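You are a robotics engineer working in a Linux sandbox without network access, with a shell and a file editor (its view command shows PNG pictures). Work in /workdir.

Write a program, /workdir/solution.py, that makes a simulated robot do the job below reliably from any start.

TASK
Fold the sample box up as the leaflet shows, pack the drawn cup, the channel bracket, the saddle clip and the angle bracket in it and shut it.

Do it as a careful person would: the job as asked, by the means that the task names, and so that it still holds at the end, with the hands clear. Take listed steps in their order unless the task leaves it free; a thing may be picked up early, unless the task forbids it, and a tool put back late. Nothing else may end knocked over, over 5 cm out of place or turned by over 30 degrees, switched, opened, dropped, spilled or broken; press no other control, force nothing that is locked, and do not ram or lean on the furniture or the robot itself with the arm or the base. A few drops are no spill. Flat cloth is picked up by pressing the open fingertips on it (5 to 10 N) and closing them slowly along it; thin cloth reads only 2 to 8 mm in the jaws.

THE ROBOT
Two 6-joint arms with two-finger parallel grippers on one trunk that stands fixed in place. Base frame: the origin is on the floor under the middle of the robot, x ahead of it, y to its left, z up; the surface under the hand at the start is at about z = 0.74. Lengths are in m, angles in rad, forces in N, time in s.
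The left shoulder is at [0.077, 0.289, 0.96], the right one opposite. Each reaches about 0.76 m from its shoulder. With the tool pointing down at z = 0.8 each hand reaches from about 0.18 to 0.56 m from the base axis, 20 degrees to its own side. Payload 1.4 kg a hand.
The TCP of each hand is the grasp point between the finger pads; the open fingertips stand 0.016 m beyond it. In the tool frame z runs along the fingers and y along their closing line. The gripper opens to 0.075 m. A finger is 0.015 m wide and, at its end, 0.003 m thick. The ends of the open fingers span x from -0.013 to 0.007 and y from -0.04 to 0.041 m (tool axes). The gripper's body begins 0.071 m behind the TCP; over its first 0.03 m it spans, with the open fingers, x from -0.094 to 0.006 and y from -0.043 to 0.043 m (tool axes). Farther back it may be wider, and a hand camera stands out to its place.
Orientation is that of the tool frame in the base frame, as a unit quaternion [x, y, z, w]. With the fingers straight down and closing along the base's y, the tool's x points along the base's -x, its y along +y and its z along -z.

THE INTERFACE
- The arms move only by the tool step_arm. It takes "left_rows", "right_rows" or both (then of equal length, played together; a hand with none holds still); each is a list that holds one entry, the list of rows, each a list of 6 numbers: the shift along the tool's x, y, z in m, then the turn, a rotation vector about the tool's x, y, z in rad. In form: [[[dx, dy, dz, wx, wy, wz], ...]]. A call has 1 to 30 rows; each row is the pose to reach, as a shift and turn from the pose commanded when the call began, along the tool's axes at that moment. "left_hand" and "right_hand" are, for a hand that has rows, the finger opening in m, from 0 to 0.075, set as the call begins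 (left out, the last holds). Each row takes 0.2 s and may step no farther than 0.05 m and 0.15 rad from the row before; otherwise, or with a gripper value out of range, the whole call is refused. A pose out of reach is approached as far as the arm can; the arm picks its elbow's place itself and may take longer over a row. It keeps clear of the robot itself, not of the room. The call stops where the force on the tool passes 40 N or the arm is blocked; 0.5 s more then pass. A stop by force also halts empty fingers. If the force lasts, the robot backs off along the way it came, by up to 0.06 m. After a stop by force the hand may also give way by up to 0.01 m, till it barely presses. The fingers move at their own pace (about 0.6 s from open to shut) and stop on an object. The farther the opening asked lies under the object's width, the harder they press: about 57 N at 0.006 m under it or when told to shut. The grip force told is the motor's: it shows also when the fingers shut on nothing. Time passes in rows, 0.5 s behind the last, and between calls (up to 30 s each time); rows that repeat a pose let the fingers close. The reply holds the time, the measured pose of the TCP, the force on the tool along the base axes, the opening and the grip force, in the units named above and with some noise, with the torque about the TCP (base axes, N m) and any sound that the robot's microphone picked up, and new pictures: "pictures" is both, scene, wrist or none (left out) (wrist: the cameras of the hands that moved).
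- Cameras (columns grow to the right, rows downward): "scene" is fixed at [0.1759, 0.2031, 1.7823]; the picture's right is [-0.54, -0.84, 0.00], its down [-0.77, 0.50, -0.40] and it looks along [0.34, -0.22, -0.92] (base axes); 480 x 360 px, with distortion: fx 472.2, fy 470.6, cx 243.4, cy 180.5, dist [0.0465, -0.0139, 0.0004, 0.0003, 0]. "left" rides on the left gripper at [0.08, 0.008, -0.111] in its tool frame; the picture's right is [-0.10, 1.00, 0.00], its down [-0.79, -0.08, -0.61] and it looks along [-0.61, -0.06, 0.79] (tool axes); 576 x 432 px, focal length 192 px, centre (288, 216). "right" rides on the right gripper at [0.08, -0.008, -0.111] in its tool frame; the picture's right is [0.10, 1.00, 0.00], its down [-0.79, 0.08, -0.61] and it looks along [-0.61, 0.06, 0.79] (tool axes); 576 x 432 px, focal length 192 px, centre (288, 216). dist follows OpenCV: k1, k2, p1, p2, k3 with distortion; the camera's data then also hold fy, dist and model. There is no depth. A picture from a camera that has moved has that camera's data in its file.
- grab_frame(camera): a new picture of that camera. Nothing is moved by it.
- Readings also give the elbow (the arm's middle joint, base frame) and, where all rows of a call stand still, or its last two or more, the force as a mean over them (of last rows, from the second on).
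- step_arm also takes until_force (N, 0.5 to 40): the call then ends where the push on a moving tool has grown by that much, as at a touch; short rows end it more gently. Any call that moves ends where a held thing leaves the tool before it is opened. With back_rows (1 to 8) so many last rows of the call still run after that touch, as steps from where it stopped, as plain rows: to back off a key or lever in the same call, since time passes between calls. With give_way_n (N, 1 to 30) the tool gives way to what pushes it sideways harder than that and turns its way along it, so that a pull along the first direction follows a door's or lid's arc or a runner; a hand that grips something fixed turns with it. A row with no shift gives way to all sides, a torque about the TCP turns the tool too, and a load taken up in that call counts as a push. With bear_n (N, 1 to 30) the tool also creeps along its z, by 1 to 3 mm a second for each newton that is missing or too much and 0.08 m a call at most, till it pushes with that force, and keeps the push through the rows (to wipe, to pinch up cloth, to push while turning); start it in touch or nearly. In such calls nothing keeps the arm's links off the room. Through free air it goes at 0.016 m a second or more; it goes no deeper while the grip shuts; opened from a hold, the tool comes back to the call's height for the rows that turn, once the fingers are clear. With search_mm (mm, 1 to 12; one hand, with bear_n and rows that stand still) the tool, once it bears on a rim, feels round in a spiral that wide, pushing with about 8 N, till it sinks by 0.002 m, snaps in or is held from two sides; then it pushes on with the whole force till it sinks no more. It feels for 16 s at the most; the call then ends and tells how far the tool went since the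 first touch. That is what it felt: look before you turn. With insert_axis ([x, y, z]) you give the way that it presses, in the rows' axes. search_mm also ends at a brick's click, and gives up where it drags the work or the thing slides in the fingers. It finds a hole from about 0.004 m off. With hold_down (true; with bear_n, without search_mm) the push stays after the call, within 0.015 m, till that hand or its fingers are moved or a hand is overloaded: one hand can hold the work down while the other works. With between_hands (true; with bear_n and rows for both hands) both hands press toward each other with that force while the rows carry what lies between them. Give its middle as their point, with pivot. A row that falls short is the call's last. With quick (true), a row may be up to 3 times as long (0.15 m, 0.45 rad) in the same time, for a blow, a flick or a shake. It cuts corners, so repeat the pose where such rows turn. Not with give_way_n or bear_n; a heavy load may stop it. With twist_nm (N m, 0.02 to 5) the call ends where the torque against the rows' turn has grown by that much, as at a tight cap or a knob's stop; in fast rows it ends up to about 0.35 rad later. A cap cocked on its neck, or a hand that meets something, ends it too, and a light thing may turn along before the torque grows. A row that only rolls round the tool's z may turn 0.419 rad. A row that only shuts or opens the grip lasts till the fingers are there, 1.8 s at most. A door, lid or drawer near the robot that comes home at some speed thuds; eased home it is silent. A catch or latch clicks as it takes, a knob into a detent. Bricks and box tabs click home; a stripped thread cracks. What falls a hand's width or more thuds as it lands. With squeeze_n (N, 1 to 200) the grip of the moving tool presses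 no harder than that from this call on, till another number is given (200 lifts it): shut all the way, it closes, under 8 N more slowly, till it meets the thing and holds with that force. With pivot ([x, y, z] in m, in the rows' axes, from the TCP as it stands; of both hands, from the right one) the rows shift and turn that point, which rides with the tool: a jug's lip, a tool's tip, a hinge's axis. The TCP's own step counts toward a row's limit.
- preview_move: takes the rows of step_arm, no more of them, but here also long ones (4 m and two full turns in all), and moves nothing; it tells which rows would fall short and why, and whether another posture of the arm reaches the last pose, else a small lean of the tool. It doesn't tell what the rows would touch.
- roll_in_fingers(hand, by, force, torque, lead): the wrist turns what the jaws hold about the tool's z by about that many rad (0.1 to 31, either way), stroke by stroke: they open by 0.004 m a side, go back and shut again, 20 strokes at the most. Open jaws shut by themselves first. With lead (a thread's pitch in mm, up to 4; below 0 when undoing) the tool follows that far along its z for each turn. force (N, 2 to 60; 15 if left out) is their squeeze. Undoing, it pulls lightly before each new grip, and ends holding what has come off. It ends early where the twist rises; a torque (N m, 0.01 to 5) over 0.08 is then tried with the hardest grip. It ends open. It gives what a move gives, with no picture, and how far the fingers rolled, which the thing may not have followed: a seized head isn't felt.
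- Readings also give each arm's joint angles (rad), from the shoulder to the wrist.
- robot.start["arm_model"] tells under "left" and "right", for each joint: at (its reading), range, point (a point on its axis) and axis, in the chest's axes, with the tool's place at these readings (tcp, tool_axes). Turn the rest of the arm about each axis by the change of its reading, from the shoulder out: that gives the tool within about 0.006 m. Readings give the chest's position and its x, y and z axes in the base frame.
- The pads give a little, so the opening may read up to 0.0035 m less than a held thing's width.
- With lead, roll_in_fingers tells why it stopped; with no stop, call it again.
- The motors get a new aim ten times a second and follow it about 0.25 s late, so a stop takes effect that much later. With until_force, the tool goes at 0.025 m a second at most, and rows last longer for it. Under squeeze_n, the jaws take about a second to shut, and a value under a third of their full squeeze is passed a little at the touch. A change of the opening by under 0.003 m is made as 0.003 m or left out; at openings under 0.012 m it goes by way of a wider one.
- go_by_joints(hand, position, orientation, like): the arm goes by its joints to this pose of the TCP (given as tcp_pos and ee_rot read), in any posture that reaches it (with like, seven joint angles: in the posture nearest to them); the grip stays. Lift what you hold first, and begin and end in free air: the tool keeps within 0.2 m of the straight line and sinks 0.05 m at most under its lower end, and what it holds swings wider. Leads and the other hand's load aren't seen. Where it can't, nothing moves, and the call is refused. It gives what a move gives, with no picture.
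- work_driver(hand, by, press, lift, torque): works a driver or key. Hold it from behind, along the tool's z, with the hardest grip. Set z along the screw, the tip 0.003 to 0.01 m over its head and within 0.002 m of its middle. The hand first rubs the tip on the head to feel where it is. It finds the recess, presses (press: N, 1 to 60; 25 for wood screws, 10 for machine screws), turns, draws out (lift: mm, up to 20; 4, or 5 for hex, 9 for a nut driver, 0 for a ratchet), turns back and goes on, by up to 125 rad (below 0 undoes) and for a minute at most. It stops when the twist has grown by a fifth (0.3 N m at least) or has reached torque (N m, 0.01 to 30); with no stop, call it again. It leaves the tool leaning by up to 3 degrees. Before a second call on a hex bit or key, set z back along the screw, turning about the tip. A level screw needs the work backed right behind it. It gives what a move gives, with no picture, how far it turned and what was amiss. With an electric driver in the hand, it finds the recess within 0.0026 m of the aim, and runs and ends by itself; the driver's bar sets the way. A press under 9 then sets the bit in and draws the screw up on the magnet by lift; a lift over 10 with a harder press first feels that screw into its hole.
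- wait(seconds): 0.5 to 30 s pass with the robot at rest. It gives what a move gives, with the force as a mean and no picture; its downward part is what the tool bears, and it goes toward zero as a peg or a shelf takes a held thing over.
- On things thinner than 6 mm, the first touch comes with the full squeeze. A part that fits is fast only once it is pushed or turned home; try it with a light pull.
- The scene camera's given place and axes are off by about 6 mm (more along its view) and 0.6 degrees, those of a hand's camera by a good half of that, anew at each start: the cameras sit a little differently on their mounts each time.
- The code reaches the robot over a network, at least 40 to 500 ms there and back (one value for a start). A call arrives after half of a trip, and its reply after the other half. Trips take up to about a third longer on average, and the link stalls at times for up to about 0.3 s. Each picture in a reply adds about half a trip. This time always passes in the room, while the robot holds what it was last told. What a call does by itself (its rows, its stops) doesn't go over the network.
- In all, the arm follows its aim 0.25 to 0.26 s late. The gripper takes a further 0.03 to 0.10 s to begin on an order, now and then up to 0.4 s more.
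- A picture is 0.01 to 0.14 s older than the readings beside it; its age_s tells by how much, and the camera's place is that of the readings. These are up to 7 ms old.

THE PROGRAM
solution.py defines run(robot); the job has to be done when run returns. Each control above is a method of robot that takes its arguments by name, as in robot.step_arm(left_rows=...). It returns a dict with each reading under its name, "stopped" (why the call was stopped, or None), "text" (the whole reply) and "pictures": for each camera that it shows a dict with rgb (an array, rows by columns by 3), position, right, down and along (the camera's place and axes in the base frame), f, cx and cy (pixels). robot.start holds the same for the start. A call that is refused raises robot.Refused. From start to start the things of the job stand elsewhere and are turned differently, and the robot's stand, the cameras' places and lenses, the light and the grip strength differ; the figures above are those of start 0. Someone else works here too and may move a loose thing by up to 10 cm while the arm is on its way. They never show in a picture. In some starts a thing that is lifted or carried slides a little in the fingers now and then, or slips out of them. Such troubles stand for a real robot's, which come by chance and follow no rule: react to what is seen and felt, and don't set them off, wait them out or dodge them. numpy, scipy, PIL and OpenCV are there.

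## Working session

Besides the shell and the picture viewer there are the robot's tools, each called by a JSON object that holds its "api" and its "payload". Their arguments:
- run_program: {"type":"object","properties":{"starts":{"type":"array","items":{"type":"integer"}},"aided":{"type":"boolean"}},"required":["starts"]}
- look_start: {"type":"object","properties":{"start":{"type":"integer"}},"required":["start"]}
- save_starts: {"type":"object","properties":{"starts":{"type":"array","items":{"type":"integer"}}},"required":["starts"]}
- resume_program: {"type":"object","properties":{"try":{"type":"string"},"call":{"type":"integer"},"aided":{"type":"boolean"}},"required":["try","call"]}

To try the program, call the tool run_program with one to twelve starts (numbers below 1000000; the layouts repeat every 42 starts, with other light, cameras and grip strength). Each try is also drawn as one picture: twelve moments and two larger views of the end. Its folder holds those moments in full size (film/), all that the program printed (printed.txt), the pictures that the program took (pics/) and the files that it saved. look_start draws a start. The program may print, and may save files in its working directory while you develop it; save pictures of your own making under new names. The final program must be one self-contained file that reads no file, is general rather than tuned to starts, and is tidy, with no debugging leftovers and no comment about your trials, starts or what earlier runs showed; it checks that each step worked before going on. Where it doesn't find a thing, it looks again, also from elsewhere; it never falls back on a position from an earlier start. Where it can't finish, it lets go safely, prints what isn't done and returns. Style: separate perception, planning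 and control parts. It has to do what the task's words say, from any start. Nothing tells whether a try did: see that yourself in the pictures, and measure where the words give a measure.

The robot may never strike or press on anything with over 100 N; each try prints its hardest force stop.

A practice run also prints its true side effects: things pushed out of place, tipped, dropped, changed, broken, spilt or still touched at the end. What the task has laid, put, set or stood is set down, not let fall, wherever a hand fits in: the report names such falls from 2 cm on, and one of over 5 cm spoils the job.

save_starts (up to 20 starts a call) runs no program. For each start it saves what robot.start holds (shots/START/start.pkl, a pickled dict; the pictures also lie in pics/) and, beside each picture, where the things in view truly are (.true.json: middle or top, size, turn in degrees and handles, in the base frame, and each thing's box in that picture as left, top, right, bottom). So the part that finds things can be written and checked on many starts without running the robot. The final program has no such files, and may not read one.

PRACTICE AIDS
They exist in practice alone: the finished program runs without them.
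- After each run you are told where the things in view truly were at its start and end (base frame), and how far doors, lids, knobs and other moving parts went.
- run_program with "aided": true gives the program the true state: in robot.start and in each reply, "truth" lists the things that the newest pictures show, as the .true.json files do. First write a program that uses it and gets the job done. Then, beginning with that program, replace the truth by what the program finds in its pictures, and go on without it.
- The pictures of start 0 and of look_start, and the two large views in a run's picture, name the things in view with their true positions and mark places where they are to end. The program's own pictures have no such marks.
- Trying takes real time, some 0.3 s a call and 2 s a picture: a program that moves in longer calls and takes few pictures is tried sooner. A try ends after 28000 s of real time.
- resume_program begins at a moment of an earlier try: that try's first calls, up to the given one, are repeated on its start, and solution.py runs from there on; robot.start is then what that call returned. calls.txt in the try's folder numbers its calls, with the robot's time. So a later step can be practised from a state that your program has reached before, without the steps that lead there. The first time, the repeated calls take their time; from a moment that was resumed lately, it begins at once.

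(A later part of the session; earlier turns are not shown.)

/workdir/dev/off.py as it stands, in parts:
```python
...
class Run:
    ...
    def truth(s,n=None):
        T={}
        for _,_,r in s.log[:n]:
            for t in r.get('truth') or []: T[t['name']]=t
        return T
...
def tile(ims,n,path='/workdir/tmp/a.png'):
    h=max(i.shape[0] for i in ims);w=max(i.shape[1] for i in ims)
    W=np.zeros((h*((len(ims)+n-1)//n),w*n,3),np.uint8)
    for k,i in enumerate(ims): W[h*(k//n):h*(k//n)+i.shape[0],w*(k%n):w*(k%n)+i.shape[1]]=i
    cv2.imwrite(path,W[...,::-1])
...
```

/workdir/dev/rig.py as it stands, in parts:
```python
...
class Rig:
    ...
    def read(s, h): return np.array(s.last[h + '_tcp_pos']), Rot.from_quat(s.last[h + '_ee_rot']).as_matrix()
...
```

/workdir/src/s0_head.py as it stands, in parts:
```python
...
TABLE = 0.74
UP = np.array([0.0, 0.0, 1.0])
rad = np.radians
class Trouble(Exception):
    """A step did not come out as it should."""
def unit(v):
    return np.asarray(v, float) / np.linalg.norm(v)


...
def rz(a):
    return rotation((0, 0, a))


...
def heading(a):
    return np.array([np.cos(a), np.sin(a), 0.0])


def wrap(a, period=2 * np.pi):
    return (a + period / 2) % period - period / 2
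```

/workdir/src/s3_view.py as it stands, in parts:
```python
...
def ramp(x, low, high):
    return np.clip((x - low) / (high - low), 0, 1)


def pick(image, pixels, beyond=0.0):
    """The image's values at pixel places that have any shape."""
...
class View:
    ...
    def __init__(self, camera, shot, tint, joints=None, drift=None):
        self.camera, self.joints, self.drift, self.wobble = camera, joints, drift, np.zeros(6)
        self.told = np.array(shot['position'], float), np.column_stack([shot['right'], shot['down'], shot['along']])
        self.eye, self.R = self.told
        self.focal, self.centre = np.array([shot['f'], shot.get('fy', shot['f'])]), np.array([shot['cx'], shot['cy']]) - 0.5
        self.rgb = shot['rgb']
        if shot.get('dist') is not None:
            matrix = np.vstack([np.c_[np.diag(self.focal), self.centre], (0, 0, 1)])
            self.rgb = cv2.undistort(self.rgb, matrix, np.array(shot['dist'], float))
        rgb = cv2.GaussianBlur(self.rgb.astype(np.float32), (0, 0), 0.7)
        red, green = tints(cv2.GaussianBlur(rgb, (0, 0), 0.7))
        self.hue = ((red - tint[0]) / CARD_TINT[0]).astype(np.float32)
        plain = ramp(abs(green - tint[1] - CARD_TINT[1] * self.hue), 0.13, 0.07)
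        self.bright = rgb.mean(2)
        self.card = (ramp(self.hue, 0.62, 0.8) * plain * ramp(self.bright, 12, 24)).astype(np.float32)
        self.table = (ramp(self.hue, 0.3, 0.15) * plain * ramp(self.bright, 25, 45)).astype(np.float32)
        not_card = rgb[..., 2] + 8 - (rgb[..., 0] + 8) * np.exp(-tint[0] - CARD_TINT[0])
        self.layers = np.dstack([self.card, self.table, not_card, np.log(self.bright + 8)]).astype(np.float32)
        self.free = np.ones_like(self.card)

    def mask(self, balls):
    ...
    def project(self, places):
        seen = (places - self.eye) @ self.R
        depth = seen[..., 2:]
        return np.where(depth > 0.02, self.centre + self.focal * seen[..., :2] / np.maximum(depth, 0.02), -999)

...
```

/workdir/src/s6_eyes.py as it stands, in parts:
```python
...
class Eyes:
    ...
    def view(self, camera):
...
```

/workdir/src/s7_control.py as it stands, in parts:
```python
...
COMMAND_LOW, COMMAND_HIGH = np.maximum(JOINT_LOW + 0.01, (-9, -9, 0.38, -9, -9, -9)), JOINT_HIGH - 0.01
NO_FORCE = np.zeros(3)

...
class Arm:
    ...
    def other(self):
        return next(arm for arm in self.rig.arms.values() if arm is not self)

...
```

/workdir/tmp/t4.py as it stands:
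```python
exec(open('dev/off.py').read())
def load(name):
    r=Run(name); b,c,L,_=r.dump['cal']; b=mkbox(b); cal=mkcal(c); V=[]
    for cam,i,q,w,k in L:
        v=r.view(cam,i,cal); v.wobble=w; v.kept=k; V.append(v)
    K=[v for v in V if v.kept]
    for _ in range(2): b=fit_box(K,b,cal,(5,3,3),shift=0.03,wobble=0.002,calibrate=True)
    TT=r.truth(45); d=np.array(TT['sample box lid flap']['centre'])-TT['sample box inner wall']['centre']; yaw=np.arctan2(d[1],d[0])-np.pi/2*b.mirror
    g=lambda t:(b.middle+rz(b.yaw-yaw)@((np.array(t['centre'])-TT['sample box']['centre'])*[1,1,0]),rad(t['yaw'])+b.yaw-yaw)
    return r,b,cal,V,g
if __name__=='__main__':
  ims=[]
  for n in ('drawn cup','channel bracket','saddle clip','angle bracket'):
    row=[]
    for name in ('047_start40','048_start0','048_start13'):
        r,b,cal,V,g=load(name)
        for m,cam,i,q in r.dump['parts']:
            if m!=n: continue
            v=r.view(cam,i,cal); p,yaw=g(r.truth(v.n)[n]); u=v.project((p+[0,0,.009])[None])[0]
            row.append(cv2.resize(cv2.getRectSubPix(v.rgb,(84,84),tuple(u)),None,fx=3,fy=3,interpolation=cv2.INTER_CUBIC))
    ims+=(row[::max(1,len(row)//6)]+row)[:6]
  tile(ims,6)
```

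View /workdir/tmp/a.png

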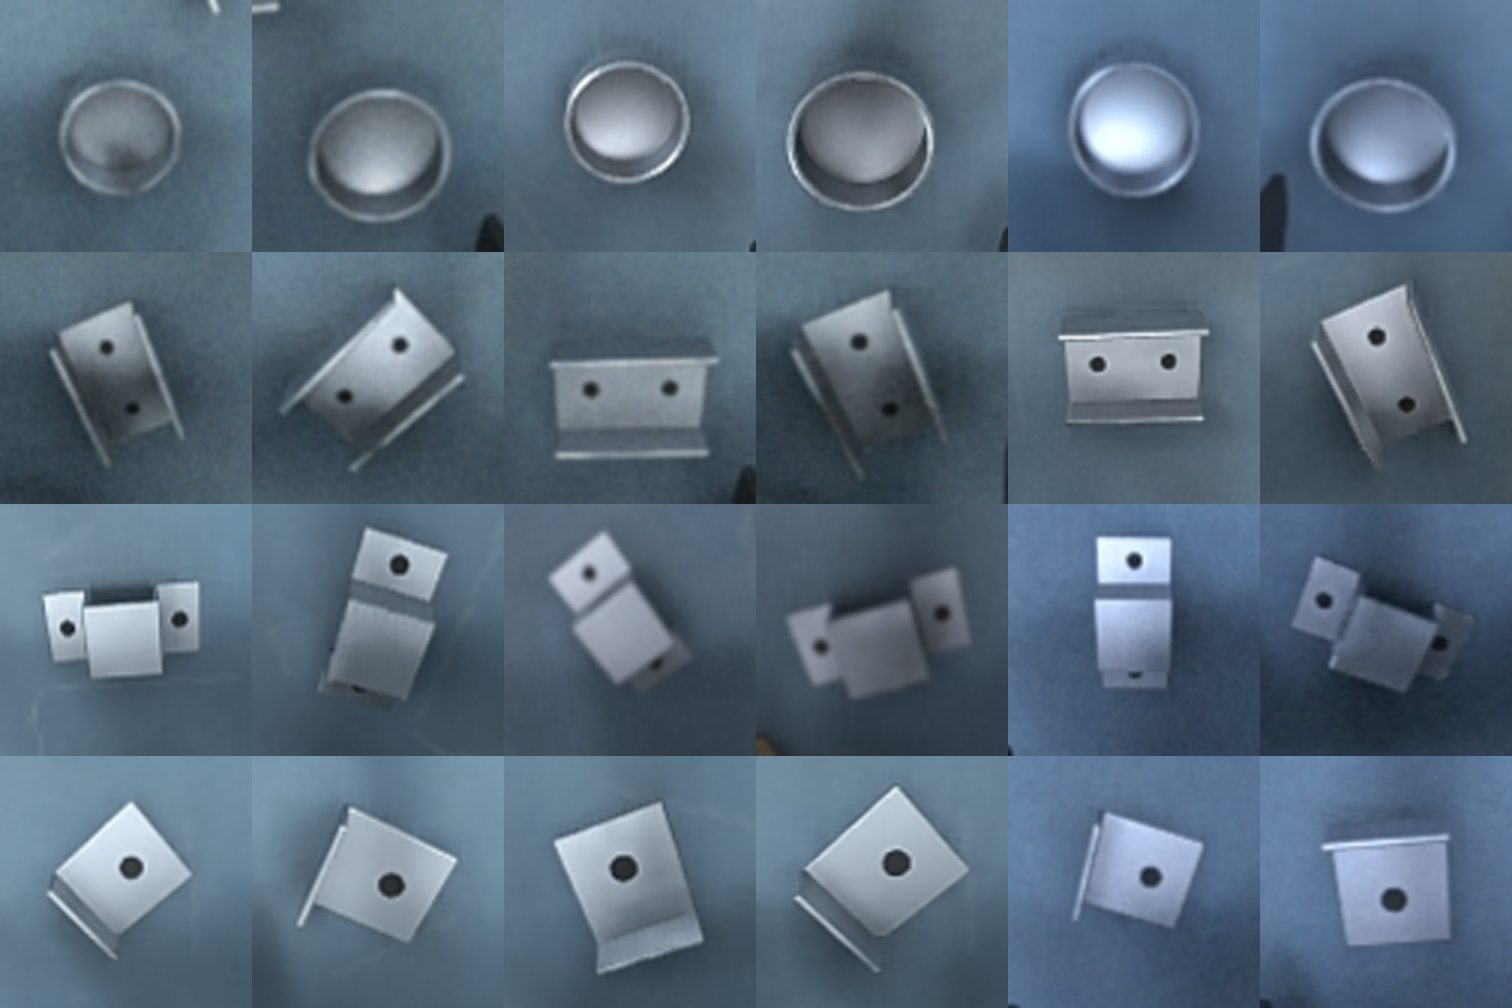

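```bash
cd /workdir; cat > tmp/t5.py <<'E'
__name__='x'; exec(open('tmp/t4.py').read())
ims=[]
for z in (0.002,0.018):
  for n,name,k in (('drawn cup','048_start0',3),('channel bracket','048_start0',3),('saddle clip','047_start40',3),('angle bracket','047_start40',3)):
    r,b,cal,V,g=load(name); m,cam,i,q=[x for x in r.dump['parts'] if x[0]==n][-1]
    v=r.view(cam,i,cal); p,yaw=g(r.truth(v.n)[n]); a=(np.arange(350)-175)*0.0002
    G=np.stack([*np.meshgrid(a,-a),np.full((350,350),z)],-1)@rz(yaw).T+p
    im=pick(v.rgb,v.project(G)).copy()
    for k in range(25,350,50): im[k,::3]=(255,255,0); im[::3,k]=(255,255,0)
    im[175,:]=(255,0,0);im[:,175]=(255,0,0); ims.append(im)
tile(ims,4)
E
python3 tmp/t5.py
```

```text
(no output)
```

View /workdir/tmp/a.png

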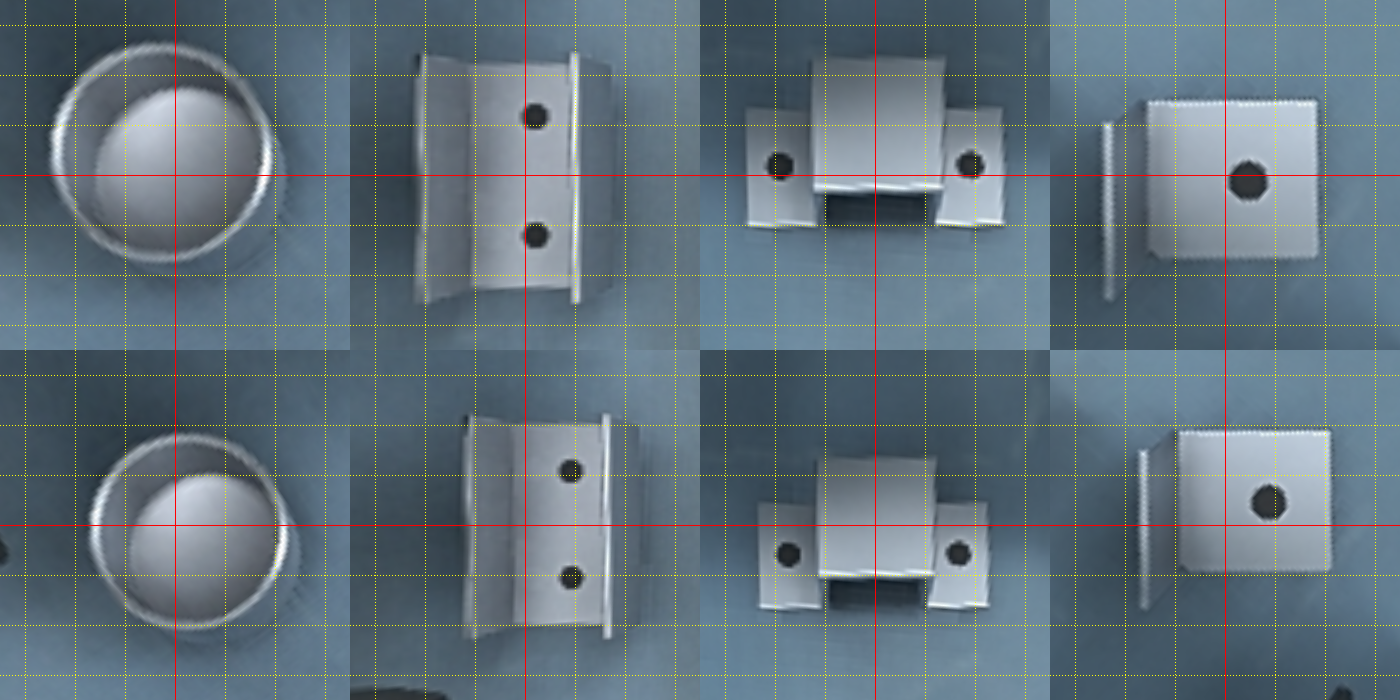

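```bash
cd /workdir/src
cat > s2b_parts.py <<'E'
# ======================================================================================== models: parts

class Shape:
    """A sheet-metal part as it stands, in mm: flat plates (corner, side, side), holes (x, y, radius) in its foot, and its grips.

    A grip is (x, y, angle of the closing line, width). The part looks the same after each turn by period.
    """

    def __init__(self, plates, holes, grips, period, rims=None):
        self.plates, self.period = np.array(plates, float) / 1000, period
        self.grips = [(np.array([x, y, 0]) / 1000, rad(angle), width / 1000) for x, y, angle, width in grips]
        lines = []
        for corner, u, v in self.plates:
            lines += [(corner, u), (corner + v, u)] + ([] if rims else [(corner, v), (corner + u, v)])
        points = {}
        for start, line in lines:
            count = max(1, round(np.linalg.norm(line) / 0.005))
            for share in (np.arange(count) + 0.5) / count:
                points[tuple(np.round(start + share * line, 5))] = unit(line)
        self.corners = np.array([corner + a * u + b * v for corner, u, v in self.plates for a in (0, 1) for b in (0, 1)])
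        self.holes = np.array([(x, y, 2, radius) for x, y, radius in holes]).reshape(-1, 4) / 1000
        self.edge, self.along = np.array(list(points)), np.array(list(points.values()))

    def in_sight(self, points, eye):
        """Which points, given like the eye in the part's own axes, no plate hides."""
        seen, sight = np.ones(len(points), bool), eye - points
        for corner, u, v in self.plates:
            normal = unit(np.cross(u, v))
            share = (corner - points) @ normal / (sight @ normal + 1e-12)
            hit = points + share[:, None] * sight - corner
            a, b = hit @ u / (u @ u), hit @ v / (v @ v)
            seen &= ~((share * np.linalg.norm(sight, axis=1) > 0.002) & (abs(a - 0.5) < 0.5) & (abs(b - 0.5) < 0.5))
        return seen


def bent_strip(width, *profile):
    """The plates of a strip along y that is bent to the profile (x, z), ..."""
    return [((x0, -width / 2, z0), (x1 - x0, 0, z1 - z0), (0, width, 0)) for (x0, z0), (x1, z1) in zip(profile, profile[1:])]


def round_wall(radius, height, count=24):
    ring = [radius * heading(a) for a in np.linspace(0, 2 * np.pi, count + 1)]
    return [(a + UP, b - a, (height - 1) * UP) for a, b in zip(ring, ring[1:])]


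PART_HEIGHT = 0.018
SHAPES = {
    'drawn cup': Shape(round_wall(19.3, 18), [], [(0, 0, angle, 40) for angle in range(0, 180, 15)], 0.1, rims=True),
    'channel bracket': Shape(bent_strip(46, (-14.2, 18), (-14.2, 1), (14.2, 1), (14.2, 18)), [(0, -12, 2.7), (0, 12, 2.7)],
                             [(0, 0, 0, 30), (14, 0, 90, 46), (-14, 0, 90, 46)], np.pi),
    'saddle clip': Shape(bent_strip(24, (-26, 1), (-11.6, 1), (-11.6, 17.5), (11.6, 17.5), (11.6, 1), (26, 1)), [(-19, 0, 2.7), (19, 0, 2.7)],
                         [(0, 0, 0, 24), (0, 0, 90, 24)], np.pi),
    'angle bracket': Shape(bent_strip(32, (-17.2, 18), (-17.2, 1), (18, 1)), [(4, 0, 4)], [(-17, 0, 0, 2), (-17, 0, 90, 32)], 2 * np.pi)}


class Part:
    """Where a part stands: the middle of its foot, and its yaw. match tells how well the pictures bore that out."""

    def __init__(self, name, middle, yaw, match=1.0):
        self.name, self.shape, self.middle, self.yaw, self.match = name, SHAPES[name], np.array(middle, float), yaw, match

    def to_room(self, points):
        return self.middle + points @ rz(self.yaw).T

    def balls(self):
        """Small spheres along its edges."""
        return np.c_[self.to_room(self.shape.edge[::2]), np.full(len(self.shape.edge[::2]), 0.002)]


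E
cat > s5_partfind.py <<'E'
# ======================================================================================== perception: table and parts

CELL = 0.004
GRID = np.stack([*np.meshgrid(np.arange(0.1, 1.0, CELL), np.arange(-0.8, 0.8, CELL), indexing='ij'), np.full((225, 400), TABLE)], -1)


def disc(radius):
    size = 2 * int(radius / CELL) + 1
    return cv2.getStructuringElement(cv2.MORPH_ELLIPSE, (size, size))


def from_above(views, layer, height=0.0):
    """A layer of the views, laid on the table's grid and averaged with the sharper views first; and how sharply each cell is seen."""
    total, weights = 0.0, 1e-6
    for view in views:
        pixels, sight = view.project(GRID + height * UP), view.eye - GRID
        distance = np.linalg.norm(sight, axis=2)
        weight = pick(view.free, pixels) * np.minimum((view.focal[0] * CELL / distance) ** 2 * (sight[..., 2] / distance) ** 2, 6)
        total, weights = total + weight * pick(layer(view), pixels), weights + weight
    return (total / weights).astype(np.float32), weights


class Table:
    """The table's outline, where it is known to be bare, and what stands tall on it."""

    def __init__(self, views):
        blue, sharpness = from_above(views, lambda view: view.table)
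        card = from_above(views, lambda view: view.card)[0]
        bare = cv2.morphologyEx(((blue > 0.5) & (sharpness > 0.1)).astype(np.uint8), cv2.MORPH_OPEN, disc(0.016))
        count, labels, stats, _ = cv2.connectedComponentsWithStats(bare)
        large = [i for i in range(1, count) if stats[i, cv2.CC_STAT_AREA] > 0.1 * stats[1:, cv2.CC_STAT_AREA].max()]
        if not large:
            raise Trouble('the table is not in sight')
        self.top = np.zeros_like(bare)
        cv2.fillConvexPoly(self.top, cv2.convexHull(cv2.findNonZero(np.isin(labels, large).astype(np.uint8))), 1)
        self.inset = (cv2.distanceTransform(self.top, cv2.DIST_L2, 5) - cv2.distanceTransform(1 - self.top, cv2.DIST_L2, 5)) * CELL
        tall = cv2.morphologyEx(((blue + card < 0.6) & (sharpness > 0.1) & (self.inset > 0)).astype(np.uint8), cv2.MORPH_OPEN, disc(0.04))
        self.clear = cv2.distanceTransform(self.top * (1 - tall) * (sharpness > 0.1), cv2.DIST_L2, 5) * CELL
        behind_foot = np.cumsum(tall, 0) * CELL
        tops = (GRID + np.minimum(1.3 * behind_foot, 0.22)[..., None] * UP)[::4, ::6][tall[::4, ::6] == 1]
        self.tall = np.c_[np.vstack([tops, (2, 0, 0)]), np.full(len(tops) + 1, 0.01)]

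    @staticmethod
    def at(layer, places):
        """A layer's values under places in the room."""
        cells = (np.atleast_2d(places)[:, :2] - GRID[0, 0, :2]) / CELL
        return pick(layer, cells[:, ::-1], beyond=-1.0)


def metal(view):
    """How much each pixel differs from table and card: by its colour, or by its brightness against its surroundings."""
    light = view.layers[..., 3]
    around = cv2.medianBlur((light * 40).astype(np.uint8), 41) / 40
    return np.maximum(ramp(view.hue, 0.1, 0.3), ramp(abs(light - around), 0.2, 0.4)).astype(np.float32) * (1 - view.card)


def likely_places(views, table, near=None, radius=0.0):
    """Places on the table at which something small stands out, the clearest first."""
    strange, sharpness = from_above(views, metal, PART_HEIGHT / 3)
    known = ((sharpness > 0.15) & (table.inset > 0.006)).astype(np.float32)
    inner, outer = (cv2.blur(strange * known, (size, size)) / (cv2.blur(known, (size, size)) + 0.05) for size in (9, 25))
    score = cv2.GaussianBlur(inner - 1.2 * outer, (0, 0), 1) * (table.clear > 0.01) * known
    if near is not None:
        score *= np.linalg.norm((GRID - near)[..., :2], axis=2) < radius
    peaks = (score > 0.12) & (score == cv2.dilate(score, disc(0.024)))
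    return list(GRID[peaks][np.argsort(-score[peaks])][:10])


def edge_ways(view):
    """For each pixel how clearly an edge runs there, as the doubled angle of its normal; then the brightness."""
    light = view.layers[..., 3]
    gx, gy = (cv2.Sobel(light, cv2.CV_32F, *order, scale=0.125) for order in ((1, 0), (0, 1)))
    xx, yy, xy = (cv2.GaussianBlur(product, (0, 0), 0.8) for product in (gx * gx, gy * gy, gx * gy))
    energy = xx + yy + max(0.0006, 3 * float(np.median((xx + yy)[view.table + view.card > 0.5])))
    return np.dstack([(xx - yy) / energy * view.free, 2 * xy / energy * view.free, light])


def part_scores(views, shape, places, yaw):
    """How well a shape at this yaw fits the views at each of some places that lie close together, from 0 to 1."""
    turn, total, count = rz(yaw), 0.0, 1e-6
    for view in views:
        eye = (view.eye - places.mean(0)) @ turn
        seen = shape.in_sight(shape.edge, eye)
        points = places[:, None] + shape.edge[seen] @ turn.T
        middle = points[len(points) // 2]
        tangent = view.project(middle + 0.001 * shape.along[seen] @ turn.T) - view.project(middle)
        weight, double = np.minimum(np.linalg.norm(tangent, axis=1), 1.2), 2 * np.arctan2(tangent[:, 1], tangent[:, 0])
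        ways = pick(view.edge_ways, view.project(points))
        total = total - (ways[..., 0] * np.cos(double) + ways[..., 1] * np.sin(double)) @ weight
        count += weight.sum()
        for hole in shape.holes[shape.in_sight(shape.holes[:, :3], eye)]:
            ring = turn @ hole[:3] + np.array([NO_SHIFT] + [heading(a) * (hole[3] + 0.0025) for a in np.arange(6) * np.pi / 3])
            light = pick(view.edge_ways, view.project(places[:, None] + ring))[..., 2]
            total = total + 8 * weight.mean() * ramp(np.median(light[:, 1:], axis=1) - light[:, 0], 0.1, 0.5)
            count += 8 * weight.mean()
    return total / count


def match_part(views, name, place):
    """The pose near a place in which the named part fits the sharpest views best."""
    def sharpness(view):
        sight = view.eye - place
        return pick(view.free, view.project(place + SQUARE * 0.025)).mean() ** 3 * view.focal[0] * sight[2] / (sight @ sight)

    views = sorted(views, key=sharpness)[-3:]
    views = [view for view in views if sharpness(view) >= 0.5 * sharpness(views[-1])]
    for view in views:
        if view.edge_ways is None:
            view.edge_ways = edge_ways(view)
    part, yaws = Part(name, place, 0, 0), np.arange(0, SHAPES[name].period, rad(7.5))
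    for step, count in ((0.0018, 8), (0.0007, 3)):
        places = part.middle + step * np.array([(i, j, 0) for i in range(-count, count + 1) for j in range(-count, count + 1)])
        scores = np.array([part_scores(views, part.shape, places, yaw) for yaw in yaws])
        i, j = np.unravel_index(scores.argmax(), scores.shape)
        part = Part(name, places[j], yaws[i], scores[i, j])
        yaws = part.yaw + rad(np.arange(-4.5, 5, 1.5))
    return part


def find_parts(views, names, places, least=0.4):
    """Shares out the places among the named parts, the best fit first."""
    found = {}
    for part in sorted((match_part(views, name, place) for name in names for place in places), key=lambda part: -part.match):
        apart = all(np.linalg.norm(part.middle - other.middle) > 0.024 for other in found.values())
        if part.match > least and apart and part.name not in found:
            found[part.name] = part
    return found


E
python3 - <<'E'
s=open('s3_view.py').read()
s=s.replace("        self.free = np.ones_like(self.card)\n","        self.free, self.edge_ways = np.ones_like(self.card), None\n")
open('s3_view.py','w').write(s)
s=open('s5_partfind.py').read()
s=s.replace("CELL = 0.004\n","CELL = 0.004\nSQUARE = np.array([(i, j, 0) for i in (-1, 0, 1) for j in (-1, 0, 1)])\n").replace("NO_SHIFT","np.zeros(3)")
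open('s5_partfind.py','w').write(s)
E
cd ..; cat > tmp/t6.py <<'E'
__name__='x'; exec(open('tmp/t4.py').read())
ims=[]
def err(P,p,yaw): return f"{P.name[:3]} {P.match:.2f} {np.linalg.norm((P.middle-p)[:2])*1000:.0f}mm {np.degrees(wrap(P.yaw-yaw,P.shape.period)):.0f}d"
for name in ('047_start40','048_start0','048_start13','048_start26'):
    r,b,cal,V,g=load(name)
    for v in V: cal.place(v)
    t0=time.time(); tb=Table(V); pl=likely_places(V,tb); t1=time.time(); F=find_parts(V,SHAPES,pl,0); T=r.truth(45)
    print(name,len(pl),[err(P,*g(T[n])) for n,P in F.items()],round(t1-t0,1),round(time.time()-t1,1))
    im=np.dstack([from_above(V,lambda v:v.rgb[...,k].astype('f4'))[0] for k in range(3)]).astype('uint8'); im[abs(tb.inset)<0.005]=(255,255,0); im[(tb.clear>0)&(tb.clear<0.005)]=(255,0,255)
    for p in pl: cv2.circle(im,tuple(((p-GRID[0,0])[[1,0]]/CELL).astype(int)),10,(255,0,0))
    ims.append(cv2.resize(im[::-1,::-1],None,fx=1.5,fy=1.5))
    out={}
    for m,cam,i,q in r.dump['parts']:
        v=r.view(cam,i,cal); p,yaw=g(r.truth(v.n)[m]); pl=likely_places([v],tb,p,0.04)
        if not pl: out.setdefault(m,[]).append('none'); continue
        A={n:match_part([v],n,pl[0]) for n in SHAPES}
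        out.setdefault(m,[]).append(err(A[m],p,yaw)[4:]+f" ({max(A[n].match for n in A if n!=m):.2f})")
    for m,o in out.items(): print('   ',m[:5],o)
tile(ims,2)
E
python3 tmp/t6.py
```

```text
047_start40 10 ['sad 0.78 0mm -1d', 'ang 0.72 1mm -3d', 'dra 0.70 2mm 3d', 'cha 0.63 3mm -1d'] 1.3 9.2
    drawn ['0.73 5mm -2d (0.40)', '0.63 3mm -0d (0.38)', '0.80 9mm -2d (0.44)', '0.71 4mm -2d (0.41)']
    chann ['0.82 4mm -1d (0.59)', '0.79 2mm 0d (0.53)', '0.78 6mm -1d (0.40)', '0.76 4mm -1d (0.56)']
    saddl ['0.87 1mm -1d (0.50)', '0.83 3mm 1d (0.51)', '0.82 3mm -1d (0.47)', '0.82 1mm 1d (0.48)']
    angle ['0.90 1mm -0d (0.48)', '0.90 3mm -0d (0.35)', '0.92 3mm -0d (0.56)', '0.87 1mm -0d (0.41)']
048_start0 10 ['cha 0.75 1mm 1d', 'sad 0.73 0mm 0d', 'ang 0.70 2mm 0d', 'dra 0.68 1mm 0d'] 1.0 6.3
    drawn ['0.85 2mm 2d (0.44)', '0.77 2mm 0d (0.37)', '0.79 5mm -2d (0.44)', '0.80 3mm -3d (0.43)']
    chann ['0.77 3mm -0d (0.41)', '0.86 3mm -0d (0.56)', '0.90 4mm -0d (0.56)', '0.77 2mm -0d (0.40)']
    saddl ['0.84 2mm 0d (0.54)', '0.79 1mm 0d (0.43)', '0.83 3mm -1d (0.49)', '0.68 0mm 0d (0.47)']
048_start13 10 ['sad 0.81 1mm -0d', 'dra 0.74 2mm -2d', 'cha 0.61 7mm -1d', 'ang 0.47 1mm 2d'] 1.0 7.4
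    drawn ['0.80 0mm -0d (0.46)', '0.79 1mm 1d (0.42)', '0.77 3mm 3d (0.40)', '0.82 1mm 1d (0.43)']
    saddl ['0.82 0mm -0d (0.57)', '0.90 3mm -0d (0.53)', '0.81 1mm -0d (0.42)', '0.83 2mm -0d (0.56)']
    angle ['0.88 2mm -1d (0.44)', '0.78 4mm 0d (0.42)', '0.79 0mm 0d (0.37)', '0.86 4mm 0d (0.34)']
048_start26 10 ['ang 0.87 1mm -1d', 'dra 0.77 3mm 1d', 'cha 0.72 3mm -1d', 'sad 0.63 0mm 0d'] 0.9 5.2
    chann ['0.83 7mm 1d (0.51)', '0.60 52mm -1d (0.69)']
    angle ['0.83 2mm -1d (0.51)', '0.90 4mm -1d (0.40)', '0.86 3mm 0d (0.40)', '0.87 1mm 0d (0.50)']
```

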